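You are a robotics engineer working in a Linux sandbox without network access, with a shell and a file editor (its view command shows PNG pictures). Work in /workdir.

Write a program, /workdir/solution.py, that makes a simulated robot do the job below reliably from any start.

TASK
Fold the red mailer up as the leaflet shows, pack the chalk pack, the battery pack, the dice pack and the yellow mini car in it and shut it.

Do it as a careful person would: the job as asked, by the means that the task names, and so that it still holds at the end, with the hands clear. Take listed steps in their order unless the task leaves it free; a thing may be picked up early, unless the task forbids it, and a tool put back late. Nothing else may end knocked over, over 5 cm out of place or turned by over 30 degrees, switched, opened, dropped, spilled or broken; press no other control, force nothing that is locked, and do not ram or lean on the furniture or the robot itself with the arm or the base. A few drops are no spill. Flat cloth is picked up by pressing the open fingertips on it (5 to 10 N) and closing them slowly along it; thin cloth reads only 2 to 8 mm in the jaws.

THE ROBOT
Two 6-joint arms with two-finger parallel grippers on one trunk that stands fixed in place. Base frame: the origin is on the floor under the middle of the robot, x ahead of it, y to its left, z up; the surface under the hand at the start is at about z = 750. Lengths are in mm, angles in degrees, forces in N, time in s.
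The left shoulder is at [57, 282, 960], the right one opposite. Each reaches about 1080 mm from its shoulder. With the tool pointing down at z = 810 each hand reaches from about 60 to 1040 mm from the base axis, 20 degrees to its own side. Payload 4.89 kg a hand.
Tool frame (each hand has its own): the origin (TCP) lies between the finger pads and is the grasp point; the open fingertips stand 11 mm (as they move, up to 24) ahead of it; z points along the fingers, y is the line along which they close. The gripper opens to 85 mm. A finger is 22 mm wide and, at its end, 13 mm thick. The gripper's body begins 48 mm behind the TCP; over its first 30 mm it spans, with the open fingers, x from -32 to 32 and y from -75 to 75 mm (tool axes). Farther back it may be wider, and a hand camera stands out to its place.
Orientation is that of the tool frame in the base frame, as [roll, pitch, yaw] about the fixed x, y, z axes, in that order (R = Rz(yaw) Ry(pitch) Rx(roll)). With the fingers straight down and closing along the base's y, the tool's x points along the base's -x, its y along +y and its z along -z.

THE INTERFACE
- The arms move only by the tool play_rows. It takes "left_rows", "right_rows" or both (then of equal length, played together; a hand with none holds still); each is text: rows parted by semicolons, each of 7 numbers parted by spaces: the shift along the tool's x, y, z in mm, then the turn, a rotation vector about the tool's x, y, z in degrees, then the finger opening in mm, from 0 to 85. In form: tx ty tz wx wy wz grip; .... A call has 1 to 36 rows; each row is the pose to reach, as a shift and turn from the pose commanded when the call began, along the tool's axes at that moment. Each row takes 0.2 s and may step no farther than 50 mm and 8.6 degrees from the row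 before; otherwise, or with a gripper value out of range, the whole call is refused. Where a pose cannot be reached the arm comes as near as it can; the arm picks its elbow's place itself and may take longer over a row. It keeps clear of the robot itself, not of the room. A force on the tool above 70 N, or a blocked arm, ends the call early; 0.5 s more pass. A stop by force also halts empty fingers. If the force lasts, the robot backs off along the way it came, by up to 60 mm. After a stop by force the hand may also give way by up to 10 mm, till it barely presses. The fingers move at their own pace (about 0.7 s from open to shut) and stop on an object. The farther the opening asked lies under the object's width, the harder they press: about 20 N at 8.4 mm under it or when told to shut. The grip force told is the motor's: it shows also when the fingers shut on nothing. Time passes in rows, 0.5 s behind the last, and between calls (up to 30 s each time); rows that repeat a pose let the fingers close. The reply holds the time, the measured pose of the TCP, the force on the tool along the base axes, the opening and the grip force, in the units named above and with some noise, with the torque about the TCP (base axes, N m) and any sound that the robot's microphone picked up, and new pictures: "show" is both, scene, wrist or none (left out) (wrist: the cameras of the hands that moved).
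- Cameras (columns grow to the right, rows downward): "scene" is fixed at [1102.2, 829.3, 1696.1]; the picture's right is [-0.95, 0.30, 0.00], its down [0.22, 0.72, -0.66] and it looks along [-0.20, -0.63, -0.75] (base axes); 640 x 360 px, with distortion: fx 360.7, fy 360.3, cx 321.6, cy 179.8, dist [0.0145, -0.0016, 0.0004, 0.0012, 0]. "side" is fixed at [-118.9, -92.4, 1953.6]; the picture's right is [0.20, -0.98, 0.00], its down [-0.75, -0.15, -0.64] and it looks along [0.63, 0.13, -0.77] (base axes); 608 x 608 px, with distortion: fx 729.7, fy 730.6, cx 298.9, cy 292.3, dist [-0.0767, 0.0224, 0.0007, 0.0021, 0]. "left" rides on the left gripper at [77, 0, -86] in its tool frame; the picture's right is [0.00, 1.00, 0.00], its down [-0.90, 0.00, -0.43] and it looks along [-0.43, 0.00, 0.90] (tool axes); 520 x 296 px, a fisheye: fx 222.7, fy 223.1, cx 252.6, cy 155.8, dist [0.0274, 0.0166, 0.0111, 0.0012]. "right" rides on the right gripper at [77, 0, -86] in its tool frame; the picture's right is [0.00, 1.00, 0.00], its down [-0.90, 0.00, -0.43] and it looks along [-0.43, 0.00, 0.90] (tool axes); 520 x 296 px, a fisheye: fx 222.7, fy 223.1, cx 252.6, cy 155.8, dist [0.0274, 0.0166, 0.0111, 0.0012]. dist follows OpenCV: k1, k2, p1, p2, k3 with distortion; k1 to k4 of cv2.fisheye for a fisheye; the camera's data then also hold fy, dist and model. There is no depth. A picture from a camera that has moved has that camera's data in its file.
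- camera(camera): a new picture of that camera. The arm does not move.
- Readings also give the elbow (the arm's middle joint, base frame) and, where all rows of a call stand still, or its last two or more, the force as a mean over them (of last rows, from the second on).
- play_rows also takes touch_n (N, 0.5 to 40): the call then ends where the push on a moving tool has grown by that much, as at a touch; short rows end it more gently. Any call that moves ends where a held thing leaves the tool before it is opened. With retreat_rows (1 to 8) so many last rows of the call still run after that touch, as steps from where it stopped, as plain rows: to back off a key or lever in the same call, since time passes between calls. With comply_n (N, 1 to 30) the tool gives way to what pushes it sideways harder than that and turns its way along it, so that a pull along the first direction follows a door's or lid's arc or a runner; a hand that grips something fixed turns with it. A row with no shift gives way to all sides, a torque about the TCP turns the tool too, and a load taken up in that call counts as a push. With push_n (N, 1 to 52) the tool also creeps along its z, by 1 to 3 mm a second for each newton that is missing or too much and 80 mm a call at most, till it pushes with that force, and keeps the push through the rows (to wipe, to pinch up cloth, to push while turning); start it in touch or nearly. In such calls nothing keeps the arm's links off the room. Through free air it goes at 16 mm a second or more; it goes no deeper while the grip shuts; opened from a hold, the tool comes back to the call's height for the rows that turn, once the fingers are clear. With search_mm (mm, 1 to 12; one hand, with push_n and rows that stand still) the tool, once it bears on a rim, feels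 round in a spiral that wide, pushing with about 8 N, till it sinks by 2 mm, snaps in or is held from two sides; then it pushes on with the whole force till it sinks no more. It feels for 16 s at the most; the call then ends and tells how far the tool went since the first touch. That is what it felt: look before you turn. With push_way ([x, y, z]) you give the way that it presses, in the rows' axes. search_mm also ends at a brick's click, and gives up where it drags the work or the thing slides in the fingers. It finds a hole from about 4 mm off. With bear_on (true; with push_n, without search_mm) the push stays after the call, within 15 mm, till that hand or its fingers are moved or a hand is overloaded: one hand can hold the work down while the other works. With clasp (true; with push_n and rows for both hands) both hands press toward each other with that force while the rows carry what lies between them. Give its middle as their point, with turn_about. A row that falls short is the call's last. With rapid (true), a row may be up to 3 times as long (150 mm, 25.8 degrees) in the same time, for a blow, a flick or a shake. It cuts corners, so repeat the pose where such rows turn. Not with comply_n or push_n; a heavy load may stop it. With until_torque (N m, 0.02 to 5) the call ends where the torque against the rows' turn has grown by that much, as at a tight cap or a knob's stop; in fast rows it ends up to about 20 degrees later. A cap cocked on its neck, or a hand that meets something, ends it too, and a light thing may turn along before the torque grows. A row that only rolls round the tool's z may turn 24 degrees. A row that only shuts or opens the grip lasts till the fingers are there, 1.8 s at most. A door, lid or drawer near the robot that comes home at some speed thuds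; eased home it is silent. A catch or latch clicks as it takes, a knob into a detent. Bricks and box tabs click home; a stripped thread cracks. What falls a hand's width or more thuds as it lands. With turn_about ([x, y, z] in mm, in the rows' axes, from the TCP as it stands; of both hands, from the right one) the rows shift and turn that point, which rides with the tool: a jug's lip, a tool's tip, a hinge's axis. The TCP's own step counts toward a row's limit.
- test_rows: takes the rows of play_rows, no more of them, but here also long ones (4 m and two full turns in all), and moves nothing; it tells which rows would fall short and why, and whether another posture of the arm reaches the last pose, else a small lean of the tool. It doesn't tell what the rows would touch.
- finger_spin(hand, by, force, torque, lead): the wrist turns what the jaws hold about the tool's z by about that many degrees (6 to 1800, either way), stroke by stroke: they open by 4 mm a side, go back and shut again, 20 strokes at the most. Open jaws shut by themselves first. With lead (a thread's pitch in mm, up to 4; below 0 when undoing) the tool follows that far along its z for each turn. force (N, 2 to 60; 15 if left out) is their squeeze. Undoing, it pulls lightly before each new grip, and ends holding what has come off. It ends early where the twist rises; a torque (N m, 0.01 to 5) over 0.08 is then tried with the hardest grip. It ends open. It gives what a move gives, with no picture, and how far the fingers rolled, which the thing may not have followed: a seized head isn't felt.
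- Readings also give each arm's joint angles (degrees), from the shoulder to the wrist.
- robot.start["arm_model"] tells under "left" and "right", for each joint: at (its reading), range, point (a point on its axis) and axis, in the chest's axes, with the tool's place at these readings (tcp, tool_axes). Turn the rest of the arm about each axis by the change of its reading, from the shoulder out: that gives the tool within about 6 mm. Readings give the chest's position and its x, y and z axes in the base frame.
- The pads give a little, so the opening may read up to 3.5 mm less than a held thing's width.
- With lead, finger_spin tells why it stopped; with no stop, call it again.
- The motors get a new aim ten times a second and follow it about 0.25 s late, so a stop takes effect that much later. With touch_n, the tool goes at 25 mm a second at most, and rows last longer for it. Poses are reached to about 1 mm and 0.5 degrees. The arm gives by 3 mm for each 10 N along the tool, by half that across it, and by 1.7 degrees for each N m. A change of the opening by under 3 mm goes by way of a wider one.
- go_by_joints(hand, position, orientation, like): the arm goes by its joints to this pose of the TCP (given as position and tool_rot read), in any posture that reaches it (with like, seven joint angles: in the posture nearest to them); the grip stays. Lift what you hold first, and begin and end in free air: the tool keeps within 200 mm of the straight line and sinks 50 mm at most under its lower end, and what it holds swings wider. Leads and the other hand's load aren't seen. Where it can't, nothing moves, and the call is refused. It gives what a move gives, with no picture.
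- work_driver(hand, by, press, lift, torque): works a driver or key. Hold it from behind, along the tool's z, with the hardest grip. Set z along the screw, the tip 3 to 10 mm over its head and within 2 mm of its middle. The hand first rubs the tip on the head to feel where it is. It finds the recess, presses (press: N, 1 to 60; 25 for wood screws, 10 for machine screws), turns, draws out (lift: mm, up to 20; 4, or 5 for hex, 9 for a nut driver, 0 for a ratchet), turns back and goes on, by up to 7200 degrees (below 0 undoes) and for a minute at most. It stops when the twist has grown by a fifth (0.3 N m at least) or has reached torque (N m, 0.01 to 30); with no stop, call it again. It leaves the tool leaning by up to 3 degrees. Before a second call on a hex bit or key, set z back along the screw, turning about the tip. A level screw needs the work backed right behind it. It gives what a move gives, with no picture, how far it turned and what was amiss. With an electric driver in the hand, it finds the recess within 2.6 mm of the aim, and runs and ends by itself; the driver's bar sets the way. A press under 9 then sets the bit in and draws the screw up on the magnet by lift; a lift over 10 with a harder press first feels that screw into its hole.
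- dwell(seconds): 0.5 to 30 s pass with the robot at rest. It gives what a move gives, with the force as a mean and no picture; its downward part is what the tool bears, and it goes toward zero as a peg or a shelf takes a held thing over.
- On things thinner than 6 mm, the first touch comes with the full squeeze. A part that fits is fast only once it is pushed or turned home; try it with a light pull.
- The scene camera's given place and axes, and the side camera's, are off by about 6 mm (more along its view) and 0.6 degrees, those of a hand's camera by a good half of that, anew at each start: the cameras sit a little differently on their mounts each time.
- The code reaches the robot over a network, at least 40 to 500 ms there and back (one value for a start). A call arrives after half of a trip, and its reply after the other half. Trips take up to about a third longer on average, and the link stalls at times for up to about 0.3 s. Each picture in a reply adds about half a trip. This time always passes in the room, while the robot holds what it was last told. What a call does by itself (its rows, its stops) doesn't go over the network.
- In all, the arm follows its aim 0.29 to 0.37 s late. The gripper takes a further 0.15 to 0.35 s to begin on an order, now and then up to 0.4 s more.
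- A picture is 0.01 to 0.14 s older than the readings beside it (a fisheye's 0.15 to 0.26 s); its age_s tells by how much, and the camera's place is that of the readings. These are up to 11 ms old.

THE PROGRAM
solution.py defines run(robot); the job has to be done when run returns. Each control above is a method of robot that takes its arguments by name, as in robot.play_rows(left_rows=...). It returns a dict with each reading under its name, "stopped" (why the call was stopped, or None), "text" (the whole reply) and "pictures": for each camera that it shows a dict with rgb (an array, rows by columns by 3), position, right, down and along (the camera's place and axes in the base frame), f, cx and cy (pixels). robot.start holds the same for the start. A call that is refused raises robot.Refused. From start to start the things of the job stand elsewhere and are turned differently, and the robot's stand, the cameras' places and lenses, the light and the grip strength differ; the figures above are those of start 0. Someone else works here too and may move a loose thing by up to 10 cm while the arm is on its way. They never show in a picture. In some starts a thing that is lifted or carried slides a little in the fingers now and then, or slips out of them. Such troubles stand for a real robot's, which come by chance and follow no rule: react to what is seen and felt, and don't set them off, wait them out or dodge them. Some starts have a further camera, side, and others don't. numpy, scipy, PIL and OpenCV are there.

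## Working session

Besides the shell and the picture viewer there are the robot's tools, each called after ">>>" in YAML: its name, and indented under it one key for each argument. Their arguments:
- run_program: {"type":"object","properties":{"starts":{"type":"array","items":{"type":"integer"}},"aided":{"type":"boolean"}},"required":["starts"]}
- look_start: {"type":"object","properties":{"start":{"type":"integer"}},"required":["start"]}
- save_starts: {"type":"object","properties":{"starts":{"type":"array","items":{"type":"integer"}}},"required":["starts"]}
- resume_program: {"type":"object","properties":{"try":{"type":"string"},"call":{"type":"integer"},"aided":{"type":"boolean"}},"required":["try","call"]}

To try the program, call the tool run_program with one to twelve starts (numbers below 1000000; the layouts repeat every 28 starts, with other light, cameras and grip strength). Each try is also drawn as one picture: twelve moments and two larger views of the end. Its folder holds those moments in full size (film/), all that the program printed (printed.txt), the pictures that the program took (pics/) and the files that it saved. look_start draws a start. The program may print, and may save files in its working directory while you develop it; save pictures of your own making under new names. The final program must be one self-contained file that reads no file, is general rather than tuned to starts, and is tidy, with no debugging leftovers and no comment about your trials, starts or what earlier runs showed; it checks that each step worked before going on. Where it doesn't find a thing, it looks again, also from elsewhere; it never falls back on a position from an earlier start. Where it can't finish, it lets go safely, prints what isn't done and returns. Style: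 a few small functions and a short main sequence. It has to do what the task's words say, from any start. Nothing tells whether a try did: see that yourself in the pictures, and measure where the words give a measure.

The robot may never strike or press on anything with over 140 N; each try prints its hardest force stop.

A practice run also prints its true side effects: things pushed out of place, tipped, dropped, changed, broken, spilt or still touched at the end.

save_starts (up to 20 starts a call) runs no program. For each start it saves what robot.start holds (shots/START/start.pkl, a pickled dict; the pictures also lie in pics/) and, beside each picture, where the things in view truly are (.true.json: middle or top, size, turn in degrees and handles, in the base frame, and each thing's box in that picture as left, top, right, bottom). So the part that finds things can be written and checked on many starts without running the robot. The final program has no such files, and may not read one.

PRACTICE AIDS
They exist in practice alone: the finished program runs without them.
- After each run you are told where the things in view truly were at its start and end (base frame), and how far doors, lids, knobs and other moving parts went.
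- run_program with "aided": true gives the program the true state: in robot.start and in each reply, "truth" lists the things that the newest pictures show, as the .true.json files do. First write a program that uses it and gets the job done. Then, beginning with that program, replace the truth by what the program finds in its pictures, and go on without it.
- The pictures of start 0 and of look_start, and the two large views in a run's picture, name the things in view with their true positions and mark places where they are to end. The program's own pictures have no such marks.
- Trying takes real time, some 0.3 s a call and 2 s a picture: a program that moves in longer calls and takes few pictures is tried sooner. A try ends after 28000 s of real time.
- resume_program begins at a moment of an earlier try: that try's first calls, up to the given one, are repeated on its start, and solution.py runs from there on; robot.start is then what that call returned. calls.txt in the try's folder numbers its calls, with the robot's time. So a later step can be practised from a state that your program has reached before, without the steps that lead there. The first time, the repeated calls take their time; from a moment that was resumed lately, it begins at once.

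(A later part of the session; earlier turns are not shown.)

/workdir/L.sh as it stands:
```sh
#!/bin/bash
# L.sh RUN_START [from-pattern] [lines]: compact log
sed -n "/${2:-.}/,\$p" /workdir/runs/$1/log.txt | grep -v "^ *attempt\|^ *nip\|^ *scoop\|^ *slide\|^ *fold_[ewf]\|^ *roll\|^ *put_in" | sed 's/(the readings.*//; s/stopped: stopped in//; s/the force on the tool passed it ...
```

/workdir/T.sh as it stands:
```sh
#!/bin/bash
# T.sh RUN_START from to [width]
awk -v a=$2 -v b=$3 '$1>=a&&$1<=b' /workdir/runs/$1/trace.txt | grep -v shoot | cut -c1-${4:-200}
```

```bash
cd /workdir; ./T.sh 058_start39 472 476 260; ./T.sh 058_start39 794 797 260; echo; ./T.sh 058_start39 624 645 300 | grep -v can_follow; echo; ./T.sh 058_start58 735 740 260;  ./T.sh 058_start58 490 510 300 | grep -v can_follow
```

```text
473 1119 carry:1874 *L [-92.3 -73.5 61. ] F[1. 0.4 1.1] g29.6 R [124.4 -98. 326.3] F[ 0.4 -0. 0. ] g85.0 
474 1122 back_out:544 *L [-129.1 -89.2 185.1] F[-0.2 0.4 -0.8] g29.6 R [124.2 -97.9 326.2] F[ 0.1 0.2 -0.3] g85.0 
475 1126 go_to_first:1067 *L [-101.1 -115.1 327.2] F[-0.2 -0.3 0. ] g84.8 R [124.3 -98. 326.3] F[-0.4 -0.3 -0.3] g85.0 
476 1129 go_to_first:1067 L [-101.1 -115. 327.2] F[-0.5 -0.7 1.7] g84.8 *R [123.2 -98.2 325.1] F[ 0.2 -0.1 0.5] g85.0 
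795 2053 carry:1874 *L [-92.3 -74.6 60.8] F[ 0. -0.1 1.4] g30.0 R [162. 52.4 324.8] F[-0.4 0.1 -0.2] g84.9 
796 2056 back_out:544 *L [-128.5 -89.4 182.7] F[-0.8 -0.2 -0.1] g29.6 R [161.8 52.4 324.8] F[-0.1 0.6 -0.6] g84.9 
797 2061 go_to_first:1067 *L [-30.8 -65.9 360.1] F[-0.7 0.8 -0.3] g85.4 R [162. 52.4 324.8] F[-0.3 -0.4 -0.6] g84.9 

624 1558 attempt:1704 L [ 72.4 -201.5 278.9] F[-0.3 0.4 -0.7] g85.1 *R [ 17.8 -28. 130.3] F[ 0.6 -0.1 -0.6] g0.0 
629 1567 attempt:1707 L [ 72.3 -201.5 278.9] F[-0.5 -0.1 1.1] g85.1 *R [ 17.7 -12.6 12.1] F[0.4 0.4 0.7] g0.0 
630 1568 attempt:1708 L [ 72.4 -201.6 278.9] F[ 0.1 -0. 0.9] g85.1 *R [ 17.9 -13.1 12.1] F[ 0.7 -0.5 -1.4] g0.0 
631 1570 bear_down:521 L [ 73. -202.5 279.4] F[ 0.2 -0.8 0.6] g85.1 *R [ 16.7 -12.2 6.6] F[ 8.8 -12. 40.5] g0.0 
632 1572 bear_down:522 L [ 72.9 -202.3 279.3] F[ 0. 0.1 -1.6] g85.1 *R [ 16.8 -12.1 6.5] F[ 0.8 -4.3 40. ] g0.0 
633 1582 fold_wing:1512 *L [-152.8 147.6 373.7] F[-0.2 0.5 -0.3] g39.6 R [ 16.8 -12. 6.5] F[ 1.4 -4.8 40.4] g0.0 
634 1584 fold_wing:1512 *L [-187.2 134. 111.6] F[-1. -0.2 -0.1] g38.3 R [ 16.7 -11.9 6.5] F[ 2.8 -5.9 40.4] g0.0 
639 1588 fold_wing:1514 *L [-151.4 125.4 89.9] F[0.1 0.6 0.3] g38.3 R [ 16.5 -11.4 6.5] F[ 2.1 -4.2 39.8] g0.0 
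640 1593 fold_wing:1515 *L [-81. 84.1 117. ] F[-0.5 1.3 0.5] g36.7 R [18.5 -7. 6.8] F[-0.4 -1.9 3.5] g0.0 stopped in row 20 (right hand): the force on the tool passed its limit at 70 N (the readings are from after the stop); the commanded pose is now the measured on
641 1596 back_out:544 *L [-129.1 102. 204.2] F[-0. -0.2 -0.6] g38.0 R [18.5 -6.8 6.6] F[ 0.2 -0.6 3.8] g0.0 
642 1598 attempt:1715 L [-129.3 102.2 204.1] F[-0.3 -0. -0.3] g38.0 *R [19.4 -2.4 35.2] F[ 0.3 -0.2 0.4] g0.0 
643 1599 attempt:1716 L [-129. 102.2 204.3] F[-0.1 -0.5 -0.2] g38.0 *R [ 18.6 -24. 85.8] F[ 1. -0.4 -0.2] g0.0 right hand out of reach, approached as far as the arm can: row 4 (row 4: the arm would meet the other arm; short by 16.0 mm and 2.0 degrees)
644 1608 go_to_first:1067 *L [ 72.9 -197.9 497. ] F[-0.9 0.3 -0.6] g84.2 R [ 18.7 -23.9 85.8] F[ 0.4 0.9 -0.2] g0.0 
645 1610 go_to_first:1067 *L [ 72.7 -198.1 277.4] F[-0.1 -0.1 0.3] g84.2 R [ 18.6 -24. 85.7] F[ 0. 0.2 -0.4] g0.0 

737 1710 carry:1874 L [-39.8 -65.6 359.6] F[ 0.7 -0.5 -0.1] g85.2 *R [ 91.2 -53.7 67.7] F[ 0.8 -1.6 2.4] g29.3 
738 1712 back_out:544 L [-39.7 -65.5 359.6] F[0.2 0. 0.6] g85.2 *R [129.1 -54.3 186.2] F[0.6 0.5 0.1] g29.3 
739 1715 go_to_first:1067 *L [-39.8 -65.5 359.6] F[-0.1 -0.6 0.2] g85.2 R [129.1 -54.3 186.1] F[-0.1 0.3 -0.6] g29.3 
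740 1720 go_to_first:1067 L [-39.8 -65.6 359.6] F[ 0.4 -0.3 -0.2] g85.2 *R [148.4 -67.8 316.7] F[-0. 0.3 -1.1] g82.7 
492 1195 attempt:1707 L [ 109. -181.5 278.2] F[-0.2 0.3 0.8] g85.1 *R [ 16.1 -14.1 11.2] F[-0.8 -1.5 1.8] g0.0 
493 1196 attempt:1708 L [ 109. -181.5 278.2] F[-0.4 0.2 0.7] g85.1 *R [ 16.2 -14. 11.2] F[ 0.3 -1.3 2.5] g0.0 
494 1198 bear_down:521 L [ 109.8 -182. 278.4] F[-0.2 0.2 0.3] g85.1 *R [ 15.6 -13.6 6.5] F[10.1 -9. 39.8] g0.0 
495 1200 bear_down:522 L [ 109.7 -181.9 278.4] F[ 1. -0. 0.] g85.1 *R [ 15.6 -13.6 6.5] F[ 5.9 -4.8 37.7] g0.0 
496 1214 fold_wing:1512 *L [-78.7 287.2 342.1] F[ 0.1 -0.6 -1. ] g37.8 R [ 15.2 -13.3 6.5] F[ 6. -4.9 37.8] g0.0 
497 1217 fold_wing:1512 *L [-186.9 136.3 110.3] F[-0.2 -0.6 -0.1] g37.8 R [ 15.2 -13.2 6.5] F[ 4.3 -4.4 37.5] g0.0 
502 1221 fold_wing:1514 *L [-151.7 126.5 88.2] F[-0.3 -0.6 -0.4] g37.8 R [ 14.7 -13.7 6.5] F[ 3.8 -3.9 38.4] g0.0 
503 1226 fold_wing:1515 *L [-64.7 78.3 114.4] F[-3.4 2.4 -1. ] g38.5 R [ 14.6 -13.7 6.3] F[ 5.3 -6. 38.4] g0.0 
504 1228 fold_wing:1516 *L [-63.8 83.4 113.2] F[ 0.3 3.8 -0.5] g13.3 R [ 14.5 -13.8 6.2] F[ 5.8 -7.1 39.4] g0.0 
505 1243 fold_wing:1517 L [-64.3 83.5 113.2] F[-1.8 3.6 0.3] g13.3 R [ 14.1 -13.6 6.2] F[ 4.6 -6.7 38.2] g0.0 
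506 1246 fold_wing:1518 *L [-130.5 78.3 114. ] F[0.7 0.7 0.5] g37.8 R [ 14.1 -13.3 6.3] F[ 0.9 -3.5 39.6] g0.0 
507 1247 fold_wing:1519 *L [-176.2 91.4 142.8] F[0.3 0. 0. ] g37.8 R [ 14.1 -13.3 6.3] F[ 1.3 -3.1 39.4] g0.0 
508 1248 attempt:1715 L [-176.5 91.8 142.3] F[-0.5 -0.1 -0.3] g37.8 *R [ 17.7 -12. 15.5] F[1.1 0.4 0. ] g0.0 
509 1249 attempt:1716 L [-176.6 91.7 142.3] F[-0. 0.3 -0.9] g37.8 *R [ 17.7 -20. 29.5] F[ 0.1 0.5 -0.4] g0.0 right hand out of reach, approached as far as the arm can: row 2 (row 2: the arm would meet the other arm; short by 15.0 mm and 6.0 degrees)
510 1264 go_to_first:1067 *L [ 209.8 -119.2 435.2] F[0.6 0. 1. ] g84.9 R [ 17.5 -19.8 29.4] F[-0.1 -0.1 -1.1] g0.0 
```

```bash
cd /workdir; ./T.sh 058_start39 736 756 200 | grep -v can_follow; echo; ./T.sh 058_start40 240 250 260| grep -v can_follow; echo; ./T.sh 058_start14 130 151 330| grep -v can_follow; echo;  ./T.sh 058_start58 226 238 260| grep -v can_follow; ./L.sh 058_start14 "PACK THE YELLOW" 60 150 | grep -v "snap\|veto\|search" | tail -22
```

```text
738 1888 attempt:1707 L [-100.9 18.4 358.6] F[-1. 0.4 0. ] g85.0 *R [ 16.7 -14.1 12. ] F[0.4 0.4 0. ] g0.0 
739 1890 attempt:1708 L [-101. 18.4 358.6] F[0. 0. 0.2] g85.0 *R [ 16.7 -14.1 11.9] F[-0.8 0. -0.5] g0.0 
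740 1892 bear_down:521 L [-100.5 17.5 359.4] F[ 0.1 -0.4 0. ] g85.0 *R [ 16.1 -13.8 6.6] F[10. -9. 40.4] g0.0 
741 1894 bear_down:522 L [-100.5 17.6 359.3] F[ 0.8 -0. 0.5] g85.0 *R [ 16. -13.7 6.6] F[ 5.1 -5.5 39.7] g0.0 
742 1897 fold_wing:1512 *L [-188. 133.2 111.8] F[0.2 0.3 0.6] g37.8 R [ 15.9 -13.6 6.6] F[ 5.6 -5.3 39.8] g0.0 
747 1902 fold_wing:1514 *L [-152.4 125.3 89.5] F[ 0.1 0.4 -0.3] g37.8 R [ 15.7 -13.1 6.6] F[ 5.4 -4.8 42.5] g0.0 
748 1907 fold_wing:1515 *L [-75.6 81.1 117.5] F[-25.6 9.8 6.6] g40.8 R [ 17.9 -10.6 6.3] F[13.4 -0.9 39.5] g0.0 
749 1909 fold_wing:1516 *L [-65.4 78.7 111.6] F[-3.1 -1.7 1.7] g12.6 R [ 18. -10.4 6.4] F[11.2 2.7 38. ] g0.0 
750 1924 fold_wing:1517 L [-65.6 78.8 111.5] F[-3. -0.2 0.6] g12.6 R [ 17.5 -10.6 6.4] F[ 9.1 2.5 39.1] g0.0 
751 1927 fold_wing:1518 *L [-131.9 74.8 113.1] F[-0.8 -0.4 0.2] g38.1 R [ 17.4 -10.6 6.4] F[ 9. 1.9 38.2] g0.0 
752 1928 fold_wing:1519 *L [-176.9 87.8 139.1] F[-0.1 -0.1 0.8] g38.1 R [ 17.3 -10.6 6.4] F[ 8.9 2.2 38.3] g0.0 
753 1929 attempt:1715 L [-177.5 88.2 138.8] F[-0.1 -0. -0.3] g38.1 *R [ 21.1 -12.1 17.2] F[ 0.3 0. -0.2] g0.0 
754 1931 attempt:1716 L [-177.5 88.2 138.7] F[-1. 0.2 0.1] g38.1 *R [ 17.1 -23.7 128.2] F[ 0.8 -0.1 0. ] g0.0 
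755 1935 go_to_first:1067 *L [-102.8 17.1 360.5] F[ 0.1 -0.2 -0.1] g85.3 R [ 17.1 -23.8 128.3] F[-0. 0.1 -0.3] g0.0 
756 1940 go_to_first:1067 L [-102. 17.4 360.6] F[ 0.5 -0. 0.5] g85.3 *R [176.4 8.5 325.3] F[-0.3 -0.3 -0.3] g85.3 

240 697 carry:1874 *L [-74.2 -55.7 29.7] F[-0.5 0. 1.6] g30.0 R [-319.1 -26.2 488.2] F[-0.7 0.5 -0.9] g85.4 
241 699 carry:1875 *L [-73.6 -55. 30.8] F[1.1 0.4 6.9] g2.9 R [-319.1 -26. 488.3] F[ 0.9 0.5 -0.4] g85.4 
242 702 carry:1877 *L [-69.2 -58.8 99.6] F[0.3 0.1 0.6] g0.0 R [-319.1 -26.2 488.2] F[ 0.1 -0.3 0. ] g85.4 stopped in row 10 (left hand): the held thing left the tool; the commanded pose is now the measured one
243 710 carry:1877 *L [ 53.3 -142.2 100.9] F[ 0.5 -0.1 0.2] g0.0 R [-319.1 -26.1 488.2] F[-0.1 -0.3 0.3] g85.4 
244 718 carry:1877 *L [ 114.5 -172.2 101.1] F[0.4 0.1 0.7] g0.0 R [-319. -26.2 488.2] F[-0.9 0.3 -0.9] g85.4 
245 727 carry:1877 *L [104. -30. 100.3] F[0. 0.6 0.3] g0.0 R [-319.1 -26.1 488.2] F[ 0.1 -0.3 0. ] g85.4 
246 732 carry:1877 *L [ 19.7 25.7 101.6] F[ 0.1 -0.1 0.4] g0.0 R [-319. -26.1 488.2] F[ 0.2 -0. 0.3] g85.4 
247 736 carry:1879 *L [-72.7 -56.5 32.7] F[-0.3 0.5 -0.1] g30.0 R [252.4 54.3 488.2] F[ 1.3 -0. -0.2] g85.4 
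248 738 carry:1880 *L [-119.8 -55.5 104.9] F[ 0.4 -0.3 -1.1] g30.0 R [252.3 54.3 488.2] F[ 0.1 -0.5 0.1] g85.4 
249 743 go_to_first:1067 *L [-45. -62. 358.6] F[ 0.2 -0.2 -0.9] g85.3 R [252.4 54.3 488.2] F[-0.3 -0.5 -0.2] g85.4 
250 746 go_to_first:1067 L [-45.1 -62. 358.6] F[-0.9 -0. 0.5] g85.3 *R [176.4 12.6 323.3] F[-1. -0. 0.1] g85.4 

130 226 nip:1368 *L [-74.4 -57.5 36.9] F[0.3 0.6 0. ] g85.2 R [20.6 13.4 9.7] F[ 3.1 -0.4 38.4] g0.0 
131 228 nip:1370 *L [-75. -89.5 57.3] F[0. 0.5 0.7] g85.2 R [20.5 13.4 9.7] F[ 3. -1.1 39.2] g0.0 
136 231 nip:1358 *L [-76.1 -82.1 14.7] F[-0.5 0. 0. ] g85.2 R [20.7 12.8 9.7] F[ 1.8 0.1 38.6] g0.0 
137 232 nip:1359 *L [-74.1 -77.1 5.4] F[ 0. 0.3 -0.5] g85.2 R [20.7 12.8 9.7] F[ 2.4 -0.9 38.5] g0.0 
138 234 nip:1360 *L [-74.6 -76.8 1.1] F[ 1.1 -0.8 5.3] g85.8 R [20.7 12.8 9.7] F[ 3.4 -1.5 38.7] g0.0 
139 236 nip:1361 *L [-74.4 -71.8 0.6] F[-1. -2.3 3.4] g86.1 R [20.7 12.8 9.7] F[ 3.2 -1.6 38.5] g0.0 
140 238 nip:1364 *L [-75.2 -69. 1.3] F[ 0.5 -0.1 4.6] g85.6 R [21.7 15.3 10.2] F[2.5 0.5 3.9] g0.0 stopped in row 5 (right hand): the force on the tool passed its limit at 70 N (the readings are from after the stop); the commanded pose is now the measured one
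141 241 back_out:544 *L [-75.6 -69.6 169.2] F[ 0.9 -0. 0.3] g85.3 R [20.4 15.1 10.1] F[-0.5 0.7 2.8] g0.0 
142 242 attempt:1715 L [-75.7 -69.6 169.1] F[ 0.8 -0.3 0. ] g85.3 *R [22.3 18.2 36.1] F[-0.4 0.3 -0.3] g0.0 
143 243 attempt:1716 L [-75.7 -69.6 169. ] F[ 0.2 0.3 -0.2] g85.3 *R [ 20.5 11.4 141.7] F[0.7 0.1 0.4] g0.0 
144 249 go_to_first:1067 *L [ 5.1 -72. 360.6] F[-0.4 -0.3 0.5] g85.3 R [ 20.6 11.6 142.4] F[ 0.1 -1.1 -0.6] g0.0 
145 251 go_to_first:1067 L [ 5.4 -72.2 360.8] F[ 0. 0.6 -0.2] g85.3 *R [171.3 -14. 325.4] F[-0.9 -0.5 0.6] g85.4 
150 262 attempt:1704 L [ 5.8 -76.9 360.9] F[-0.1 0.1 0.1] g85.3 *R [ 47.7 -3.8 141.3] F[-0.1 -0.9 0.1] g0.1 right hand out of reach, approached as far as the arm can: row 25 (row 25: the arm would meet the other arm; short by 30.0 mm and 0.0 degrees)
151 265 go_to_first:1067 *L [ 7.6 -73.8 359.7] F[ 1. -0. 0.1] g85.3 R [ 47.9 -3.6 141.3] F[-0.3 0.7 -0.4] g0.1 

226 572 fold_ears:1448 *L [176.4 110.9 77.3] F[ 0.4 -0. -0.8] g0.0 R [-52.8 -2.4 4.3] F[-2.4 1.2 39.9] g0.0 
231 576 fold_ears:1450 *L [151. 111.4 35.2] F[-0.4 0.5 0.4] g0.0 R [-53. -2.7 4.4] F[-2.7 1.7 40. ] g0.0 
232 579 fold_ears:1451 *L [77.5 28.7 13.5] F[ 1.4 -2.2 -0.8] g0.0 R [-53.7 -4.6 4.3] F[-5.1 -2.3 39.7] g0.0 
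233 585 fold_ears:1452 L [77.7 28.8 13.4] F[ 0.7 -1.7 0. ] g0.0 R [-53.4 -4.5 4.3] F[-5.4 -2.2 39.1] g0.0 
234 587 fold_ears:1453 *L [119.7 25.1 12.9] F[ 0. -1. 0.2] g0.0 R [-51.5 -4.4 5.2] F[-0.4 1.6 4.9] g0.0 the left upper arm leant on something, up to 49 N | stopped in row 7 (left hand): the arm was blocked; the commanded pose is now the measured one
235 590 back_out:544 *L [163.5 17.8 155.3] F[-0.1 0.2 0.8] g0.0 R [-51.2 -4.5 5.5] F[ 1.4 -0.1 3. ] g0.0 
236 591 attempt:1715 L [163.5 17.7 155.1] F[-0.3 -0.1 -0.6] g0.0 *R [-49.4 -6.8 35.1] F[-0.3 -0.4 0.2] g0.0 
237 592 attempt:1716 L [163.5 17.7 155.1] F[-0.3 -0.1 0.2] g0.0 *R [-56.8 0.6 138.7] F[0.3 0.2 0.6] g0.0 
238 608 go_to_first:1067 *L [-279.6 202.6 717.2] F[0.3 0.7 0. ] g79.9 R [-56.6 0.4 139.2] F[ 0. -0.2 0. ] g0.0 
PACK THE YELLOW MINI CAR way 0 left c831 t1717
 survey #111 c864 [438. 407. 324.] .89 ERR [-0.7 0.7 -0.2] TRUE 
SHUT THE LID way 0 left c866 t1774
 shut_lid #114 c880 [440. 406. 324.] .90 l=-20 ERR [ 0.5 -0.4 -0.1] TRUE l=-19
 survey #115 c919 [441. 405. 324.] .88 bw=91 l=95 tf=88 ERR [0.7 0.1 0.9] TRUE bw=91 l=91 tf=88
END cpu 285 mem 172
```

View /workdir/runs/058_start39/film.png

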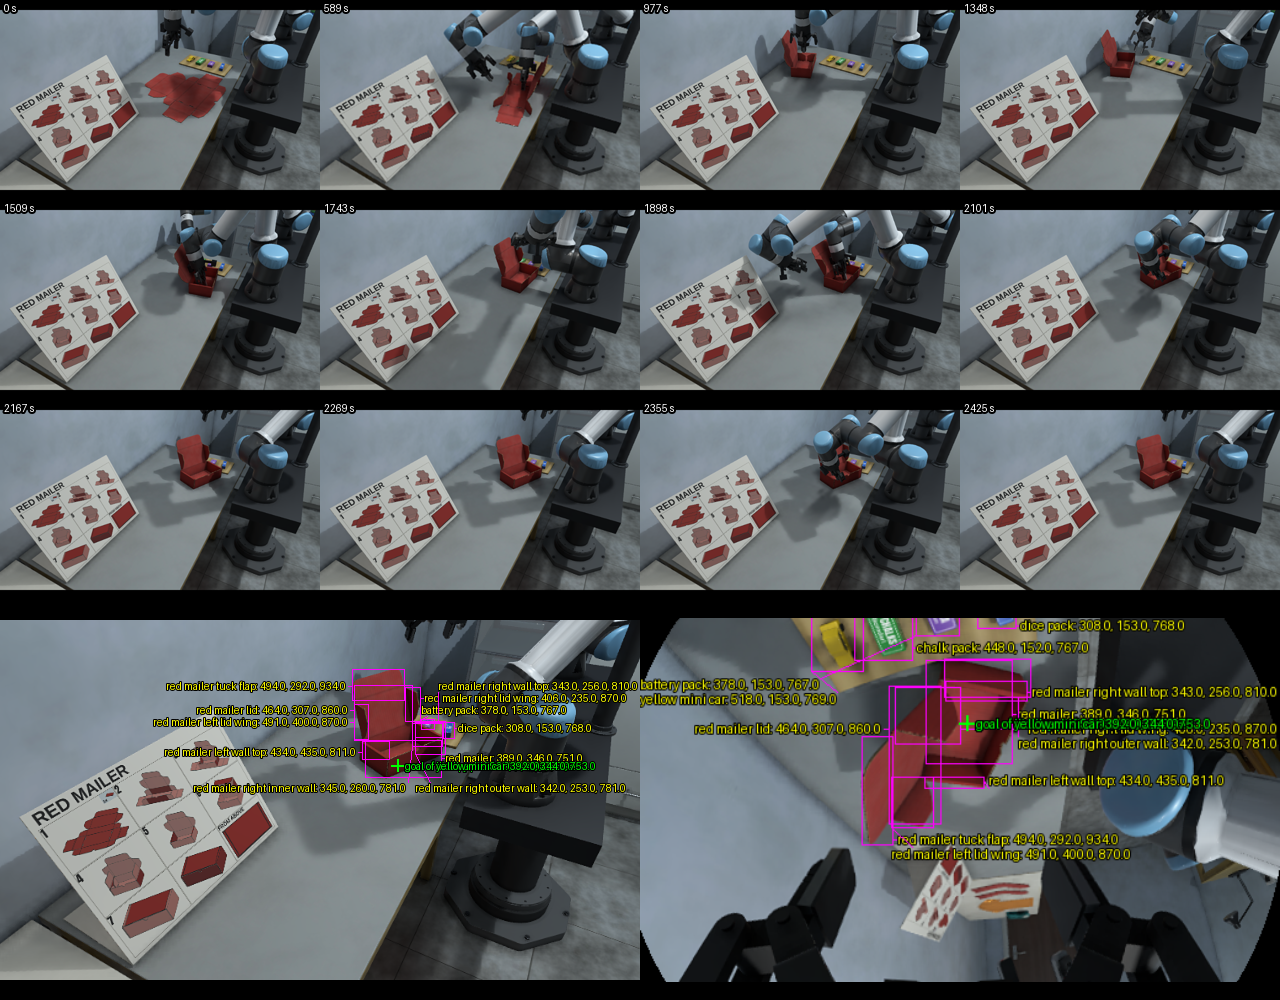

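```bash
cd /workdir; for r in 058_start39 058_start58 058_start14 055_start18 055_start21 055_start27 054_start6 054_start9 054_start10 054_start15 054_start41 054_start79; do echo $r; n=$(grep -n "at(34, -26)" runs/$r/solution.py | cut -d: -f1); grep "fold_wing:$n " runs/$r/trace.txt | cut -c1-130; done; ls runs/058_start39/pics | sed -n '1,3p'; ls runs/058_start39/pics | grep -c png; ls runs/058_start39/film
```

```text
058_start39
582 1447 fold_wing:1515 L [-20. -13. 6.2] F[-4.9 -4.4 41. ] g0.2 *R [ 65.8 77.1 115.5] F[ 4. 2.2 -1.8] g38.8 
611 1516 fold_wing:1515 L [-19.9 -14.5 6.4] F[-3.5 -2.8 40. ] g0.2 *R [ 65.4 76.5 113.9] F[ 1.6 1.4 -0.3] g38.9 
640 1593 fold_wing:1515 *L [-81. 84.1 117. ] F[-0.5 1.3 0.5] g36.7 R [18.5 -7. 6.8] F[-0.4 -1.9 3.5] g0.0 stopped in row 20 (right
668 1661 fold_wing:1515 *L [-75.4 79.7 117.2] F[-25.1 8.6 6. ] g40.1 R [ 18.8 -10.5 6.4] F[11.9 -3.2 41.4] g0.0 
716 1818 fold_wing:1515 *L [-77.3 81. 119.9] F[-24.4 10. 8.6] g40.9 R [ 19.3 -10.2 6.2] F[12.8 -0.9 39.5] g0.3 
748 1907 fold_wing:1515 *L [-75.6 81.1 117.5] F[-25.6 9.8 6.6] g40.8 R [ 17.9 -10.6 6.3] F[13.4 -0.9 39.5] g0.0 
776 1977 fold_wing:1515 *L [-73.3 79.1 117.8] F[-25.2 9.5 8.5] g41.4 R [ 18.9 -12.1 6.4] F[13.9 -3.8 40.8] g0.0 
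058_start58
457 1082 fold_wing:1515 L [-18.3 -13.6 6.2] F[ 0.1 -9.7 38.3] g0.0 *R [ 67.2 79.3 113.3] F[ 5.1 1.8 -2.1] g39.3 
503 1226 fold_wing:1515 *L [-64.7 78.3 114.4] F[-3.4 2.4 -1. ] g38.5 R [ 14.6 -13.7 6.3] F[ 5.3 -6. 38.4] g0.0 
058_start14
604 1240 fold_wing:1515 L [-17.6 -14.5 6.3] F[ 0.6 -5.4 39.1] g0.0 *R [ 65.5 77.6 113.9] F[ 3.2 0.7 -0.2] g39.3 
653 1372 fold_wing:1515 *L [-67.4 74.8 112.7] F[-4.7 1.6 0. ] g38.6 R [ 14.6 -14.6 6.3] F[ 3.5 -5.6 40.9] g0.0 
055_start18
401 831 fold_wing:1512 L [-20.2 -14.7 6.2] F[ 0.8 -7.8 40. ] g0.0 *R [ 65.1 76.3 112.9] F[ 2.5 0.8 -0.6] g39.0 
447 957 fold_wing:1512 *L [-66.1 76.2 114.5] F[-3. 0.9 0.4] g38.3 R [ 16.4 -14. 6.5] F[ 1.8 -7.2 41. ] g0.0 
055_start21
472 1036 fold_wing:1512 L [-18.8 -13.3 6.3] F[ 2.6 -6.5 40.3] g0.0 *R [ 65.4 82.5 115.1] F[ 3.7 1.6 -2.4] g38.5 
519 1179 fold_wing:1512 *L [-67.1 80.8 112.9] F[-4.4 3. -0.2] g39.1 R [ 18.8 -10.1 6.3] F[11. -3.7 39.6] g0.0 
055_start27
387 835 fold_wing:1512 L [-18.2 -13.4 6.2] F[ 1.3 -6. 38.7] g0.0 *R [ 65.3 79.3 113.4] F[3.7 0.3 0. ] g38.9 
434 963 fold_wing:1512 *L [-66.3 78.2 114. ] F[-2.6 1. 0.2] g37.9 R [ 17.5 -12.9 6.3] F[ 1.8 -7.3 39.2] g0.1 
054_start6
402 973 fold_wing:1484 L [-20.7 -9.9 6.2] F[-1.8 -6.9 38.4] g0.1 *R [ 67. 77.5 113.9] F[ 4.8 2.2 -1.7] g38.9 
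448 1102 fold_wing:1484 *L [-64.2 79.4 114.2] F[-4.2 1.4 -1. ] g38.1 R [ 15.8 -13.3 6.2] F[ 0.7 -5. 41.8] g0.0 
054_start9
374 788 fold_wing:1484 L [-20.2 -13.3 6.2] F[ 2. -7.1 40.4] g0.0 *R [ 65.3 77.6 113.8] F[ 4.1 2. -0.9] g38.6 
420 908 fold_wing:1484 *L [-66.3 75.9 113.2] F[-4.3 0.9 -1.2] g38.9 R [ 16.4 -13. 6.2] F[ 1.4 -10.4 40.5] g0.0 
054_start10
381 759 fold_wing:1484 L [-17.5 -14.8 6.4] F[ 0.7 -5.5 39.6] g0.1 *R [ 64.8 77.2 112.5] F[3.2 0.4 0.6] g38.6 
429 873 fold_wing:1484 *L [-66.1 75.8 112.8] F[-5.6 2.6 -0.2] g38.8 R [ 19.7 -12.3 6.2] F[ 2.5 -10.9 40.5] g0.0 
054_start15
396 792 fold_wing:1484 L [-19.6 -13.2 6.3] F[ 2.5 -8. 38.8] g0.0 *R [ 64. 77. 110.4] F[ 4.3 1.5 -0.7] g37.9 
446 904 fold_wing:1484 *L [-64.7 75.6 112.2] F[-2.1 1.2 -0.4] g39.5 R [ 16. -10.6 6.3] F[ 3.6 -7.4 39.4] g0.0 
054_start41
423 852 fold_wing:1484 L [-19.4 -12.6 6.2] F[ 0.8 -9.1 40.1] g0.0 *R [ 65.6 77.3 113.5] F[ 1.9 2. -0.9] g29.7 
477 983 fold_wing:1484 *L [-67.1 77.3 112.3] F[-3.1 0.8 0.4] g38.7 R [ 18.9 -12.1 6.3] F[-0.2 -4.5 40.5] g0.0 
054_start79
432 862 fold_wing:1484 L [-20.2 -14.6 6.4] F[ 2.6 -4.5 38.7] g0.0 *R [ 65. 77.1 114.7] F[3.1 0.3 0.1] g38.4 
480 971 fold_wing:1484 *L [-63.7 76.4 113.3] F[-2.5 2. -0.6] g38.8 R [ 17.2 -14. 6.4] F[ 2.4 -7.4 38.7] g0.0 
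000_left.json
000_left.png
000_right.json
308
00_0s.png
01_589s.png
02_977s.png
03_1348s.png
04_1509s.png
05_1743s.png
06_1898s.png
07_2101s.png
08_2167s.png
09_2269s.png
10_2355s.png
11_2425s.png
```

```bash
cd /workdir; wc -l src/*.py; cat src/80_job.py
```

```text
   179 src/10_geometry.py
   101 src/20_mailer.py
   129 src/30_arms.py
   170 src/40_robot.py
   407 src/50_seeing.py
   257 src/60_plan.py
    92 src/65_looking.py
   348 src/70_steps.py
   259 src/80_job.py
    47 src/aid.py
    89 src/dev.py
    25 src/fake.py
  2103 total

# ---------------------------------------------------------------- the steps

class Step:
    """A step of the job: the ways to do it, the angles that it should leave and the least that will do.

    The spare is by how much the angles may fall short of that after several tries.
    """

    def __init__(self, title, ways, result=(), least=(), spare=0):
        self.title, self.ways, self.result, self.least, self.spare = title, ways, dict(result), dict(least), spare
        self.errands = []

    def done(self, rig, tries):
        return all(rig.mailer.angles[name] >= angle - self.spare * (tries > 2) for name, angle in self.least.items())

    def attempt(self, rig, way):
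        """Pin the mailer down with one hand and do the work with the other."""
        worker, holder = rig.hands[way.hand], rig.hands[OTHER[way.hand]]
        make_room(rig, holder.name, [rig.mailer.frame @ pose for pose in way.pin])
        holder.travel(way.pin[0])
        holder.look()
        try:
            holder.require(not holder.move(*way.pin[1:], touch_n=15), "something is in the way of the holding hand")
            holder.arrive(way.pin[-1])
            holder.bear_down(40)
            way.work(worker, rig.mailer)
        except Trouble:
            worker.back_out()
            raise
        finally:
            holder.ease_off()
            holder.arrive(*way.pin[-2::-1])


class Rolling(Step):
    """A step that is done once both tabs of a side wall have clicked home, which also fixes its angles."""

    def done(self, rig, tries):
        locked = (rig.heard.count("click") >= 2 or tries > 3) and super().done(rig, tries)
        if locked:
            rig.mailer.angles.update(self.result)
        return locked


class Packing(Step):
    """A step that puts one good in the mailer."""

    def __init__(self, good, names, over_board):
        work = doing(put_in, good=good)
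        super().__init__(f"pack the {good.name}", [Way(name, work, None) for name in names])
        self.good, self.seeker, self.errands = good, names[0], over_board

    def done(self, rig, tries):
        spot = search(rig, self.seeker, self.good)[self.good]
        self.errands = [grasp(rig, self.seeker, spot, self.good.size[1]).shifted(Z * height) for height in (0, 50, 100)]
        x, y, _ = rig.mailer.frame.inverse().apply(spot.p)
        return abs(x) < WING_ROOT and abs(y) < HALF_DEPTH - 8

    def attempt(self, rig, way):
        """Take the good to the mailer or, if it lies too close to another, take it by its ends and move it aside."""
        hand, good, held = rig.hands[way.hand], self.good, None
        onward = [rig.mailer.frame @ pose for pose in rehearse(way.work, rig.mailer)[0]]
        try:
            spots = hover(rig, way.hand, good, onward)
            shift = shift_for_room(rig.room, spots, good)
            if shift is None:
                held = take(rig, way.hand, spots[good], good.size[1])
                hand.arrive(held.shifted(Z * 95), frame=WORLD)
                way.work(hand, rig.mailer)
            else:
                held = take(rig, way.hand, spots[good] @ Pose(0 * Z, turn(Z, 90)), good.size[0])
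                put_back(rig, way.hand, held.shifted(shift))
                hand.back_out()
        except Trouble:
            if held and hand.aim.grip == 0 and hand.opening > 12:
                put_back(rig, way.hand, held)
            hand.back_out()
            raise


def doing(work, **settings):
    return lambda hand, mailer: work(hand, mailer, **settings)


def ways(*groups, worth=PLENTY):
    """Every way to combine a hand, a piece of work and a pin for the other hand out of each group."""
    return [Way(name, work, held, worth) for works, pins in groups for work in works for held in pins for name in HANDS]


def side_pins(s):
    bearing = 90 + 90 * s
    return [pin(-55 * s, -10, bearing, 10), pin(-55 * s, -10, bearing, 3), pin(-55 * s, 0, bearing + 40 * s, 14, -s * X)]


def wall_steps():
    def ears(end, angle):
        return {f"{side} {end} ear": angle for side in SIDE.values()}

    def raising(x, camera, slant=0, nip_slant=0):
        return doing(raise_front, x=x, camera=camera * X, slants=(nip_slant, slant))

    front, back, over = [], [], []
    for s in BOTH:
        front += ways(([raising(40 * s, c, slant * s) for slant in (0, -25) for c in BOTH],
                       [pin(-40 * s, 10, 90 + s * aside, lean) for aside, lean in ((40, 30), (90, 25), (130, 30), (60, 12))]),
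                      ([raising(-23 * s, s)], [pin(-78 * s, 8, 90 + s * aside, 42) for aside in (60, 90, 115)]))
        front += ways(([raising(75 * s, -s, -slant * s, -nip_slant * s) for slant, nip_slant in ((25, 0), (40, 0), (40, 40))],
                       [pin(-20 * s, 12, 90 + s * aside, 42, camera) for aside, camera in ((60, None), (90, Y))]), worth=SCANT)
        back += ways(([doing(fold_back, s=s, camera=c * X) for c in BOTH], [pin(x * s, -30, -90, 42) for x in (30, -20, 58, -55)]))
        over += ways(([doing(fold_front, x=45 * s, camera=s * X)],
                      [pin(-50 * s, 20, 90 + aside * s, lean, -Y) for aside, lean in ((102, 20), (110, 12))]))
        over += ways(([doing(fold_front, x=75 * s, camera=-s * X)],
                      [pin(-70 * s, 20, 90 + 90 * s, lean, -Y) for lean in (30, 42)]), worth=SCANT)
    return [Step("raise the front wall", front, {"front wall": 47}, {"front wall": 28}),
            Step("fold the back wall", back, {"back wall": 88, "lid": -18, **ears("back", -41)}, {"back wall": 85}, 8),
            Step("fold the front wall", over, {"front wall": 90, **ears("front", -33)}, {"front wall": 86}, 8)]


def side_steps():
    ears, sides, wings = [], [], []
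    for s, side in SIDE.items():
        pair, wing = (f"{side} front ear", f"{side} back ear"), f"{side} lid wing"
        ears.append(Step(f"fold the {side} ears", ways(([doing(fold_ears, s=s)], side_pins(s))),
                         dict.fromkeys((*pair, "front wall", "back wall"), 88), dict.fromkeys(pair, 65)))
        sides.append(Rolling(f"roll the {side} side wall", ways(([doing(roll_side, s=s)], side_pins(s))),
                             {f"{side} outer wall": 90, f"{side} wall top": 92, f"{side} inner wall": 88},
                             {f"{side} outer wall": 75}))
        wings.append(Step(f"fold the {side} lid wing", ways(([doing(fold_wing, s=s)], [lid_stop(s)])),
                          {wing: 94, "lid": -18}, {wing: 89}, 6))
    return ears + sides[::-1] + wings


def tuck_step():
    groups = [([doing(fold_tuck, x=45 * s, camera=s * X)], [pin(-x * s, -15, 90 + 90 * s, lean, -Y) for x, lean in ((36, 11), (43, 4))])
              for s in BOTH]
    return Step("crease the tuck flap", ways(*groups), {"tuck flap": 58, "lid": -28}, {"tuck flap": 42})


def packing_steps(room):
    """A step for each good, to be done by a hand that reaches the whole board."""
    def over_board(s):
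        return [on_table(*room.board) @ tips(vec(0, y, 10), axes(-Z, s * X), 55) for y in (-120, 0, 120)]

    def reach(name):
        return max(posture(name, over_board(s)).slack.min() for s in BOTH)

    names = sorted(HANDS, key=reach, reverse=True)
    return [Packing(good, names[:1 + (reach(names[1]) > PLENTY)], over_board(1) + over_board(-1)) for good in GOODS]


def shut_step():
    groups = [([doing(shut_lid, x=x * s, camera=-s * X) for x in (40, 0)], [wall_pin(s)]) for s in BOTH]
    return Step("shut the lid", ways(*groups), {"back wall": 91, "lid": 91, "tuck flap": 88}, {"lid": 79, "tuck flap": 74})


# ---------------------------------------------------------------- moving the mailer

def front_wall_grips(mailer):
    """Poses before and on the front wall, from which the fingers can pinch it."""
    angle = mailer.angles["front wall"] if mailer.angles["front wall"] < 76 else 91
    along = -Y * cos(angle) + Z * sin(angle)
    grips = [tips(vec(x * s, -HALF_DEPTH, CARD / 2) + along * 30, axes(-along * cos(slant) - s * X * sin(slant), c * s * X))
             for s in BOTH for x, slant, c in ((50, 0, 1), (50, 0, -1), (72, 32, -1), (-20, 32, -1), (72, 20, 1))]
    return [[grip.backed(85).opened(30), grip] for grip in grips]


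def flat_grips():
    """Poses over and on the flat base, from which the open fingertips can drag it."""
    grips = [tips(vec(0, 50, CARD + 4), axes(-Z, heading(bearing)), 85) for bearing in (0, 90, 180, 270)]
    return [[grip.shifted(Z * 100), grip] for grip in grips]


def drag(rig, hand, before, grip, track):
    """Drag the flat blank along a track by pressing on it.  The fingers slip, so it goes a little at a time."""
    for goal in (*track[4:-1:4], track[-1], track[-1]):
        shift = (goal - rig.mailer.place) * (1, 1, 0)
        if norm(shift) > 4:
            hand.arrive(before, grip)
            hand.press(9)
            hand.move(hand.aim.shifted(1.35 * shift), step=5, frame=WORLD, push_n=9)
            rig.mailer.place = rig.mailer.place + shift
            hand.arrive(hand.here.shifted(before.p - grip.p))
            hand.look(tolerance=40)


def carry(rig, hand, before, grip, track):
    """Pinch the front wall and take the mailer along a track, just off the table or else over the board."""
    lift = Z * (LIFT if rig.room.mailer_margin(rig.mailer, track).min() < 0 else 1.5)
    places = smoothed(np.vstack([rig.mailer.place, track[1:]]))
    hand.require(not hand.move(grip.opened(30), touch_n=10), "the fingers do not get round the front wall")
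    hand.grip(0, hold=3)
    hand.require(1 < hand.opening < 8, "the fingers missed the front wall")
    hand.move(*(on_table(*place) @ grip.shifted(lift) for place in places), frame=WORLD, step=15)
    rig.mailer.place = places[-1]
    hand.move(grip, grip.opened(before.grip), step=8, hold=2)
    hand.arrive(before)


def move_mailer(rig, steps, shunned, enough):
    """Move the mailer to where the coming steps fit: by its front wall or, while that is flat, by pressing on it."""
    flat = rig.mailer.angles["front wall"] < 28
    grips = list(itertools.product(HANDS, flat_grips() if flat else front_wall_grips(rig.mailer)))
    for i, ((name, (before, grip)), track) in enumerate(route(rig, steps, grips, flat, shunned, enough)):
        hand, frames = rig.hands[name], [on_table(*place) for place in track]
        if i:
            survey(rig)
        hand.require(norm(track[0, :2] - rig.mailer.place[:2]) < 25, "the mailer has gone astray")
        held = [frame @ grip.shifted(Z * lift) for lift in (0, LIFT) for frame in frames]
        make_room(rig, name, [frames[0] @ before, *held, frames[-1] @ before])
        hand.travel(before)
        hand.look()
        try:
            (drag if flat else carry)(rig, hand, before, grip, track)
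        except Trouble:
            hand.back_out()
            raise


# ---------------------------------------------------------------- the job

def carry_out(rig, steps):
    """Work at the first of the steps, in one way after another, till it is seen to be done."""
    step, tried, places, patience, enough, rig.heard = steps[0], [], [], 3, 8, ""
    for _ in range(14):
        if step.done(rig, len(tried)):
            return
        fitting = sorted(ways_that_fit(rig, step, enough), key=tried.count)
        try:
            if fitting and len(tried) < patience:
                tried.append(fitting[0])
                places.append(rig.mailer.place)
                step.attempt(rig, fitting[0])
            else:
                patience = len(tried) + 3
                move_mailer(rig, steps, places, enough)
        except NoRoom:
            enough = max(0, enough - 4)
        except (Trouble, rig.robot.Refused) as trouble:
            print(f"{step.title}: {trouble}")
        survey(rig, step.result if tried else ())
    if not step.done(rig, len(tried)):
        raise Trouble("it has failed too often")


def run(robot):
    rig, steps = Rig(robot), [*wall_steps(), *side_steps(), tuck_step()]
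    try:
        get_bearings(rig)
        steps += [*packing_steps(rig.room), shut_step()]
        while steps:
            carry_out(rig, steps)
            steps.pop(0)
        print("The mailer is folded, packed and shut.")
    except (Trouble, robot.Refused) as trouble:
        print(f"Giving up, as {trouble}.  Not done: {'; '.join(step.title for step in steps)}.")
        for hand in rig.hands.values():
            with contextlib.suppress(Trouble, robot.Refused):
                hand.back_out()
```

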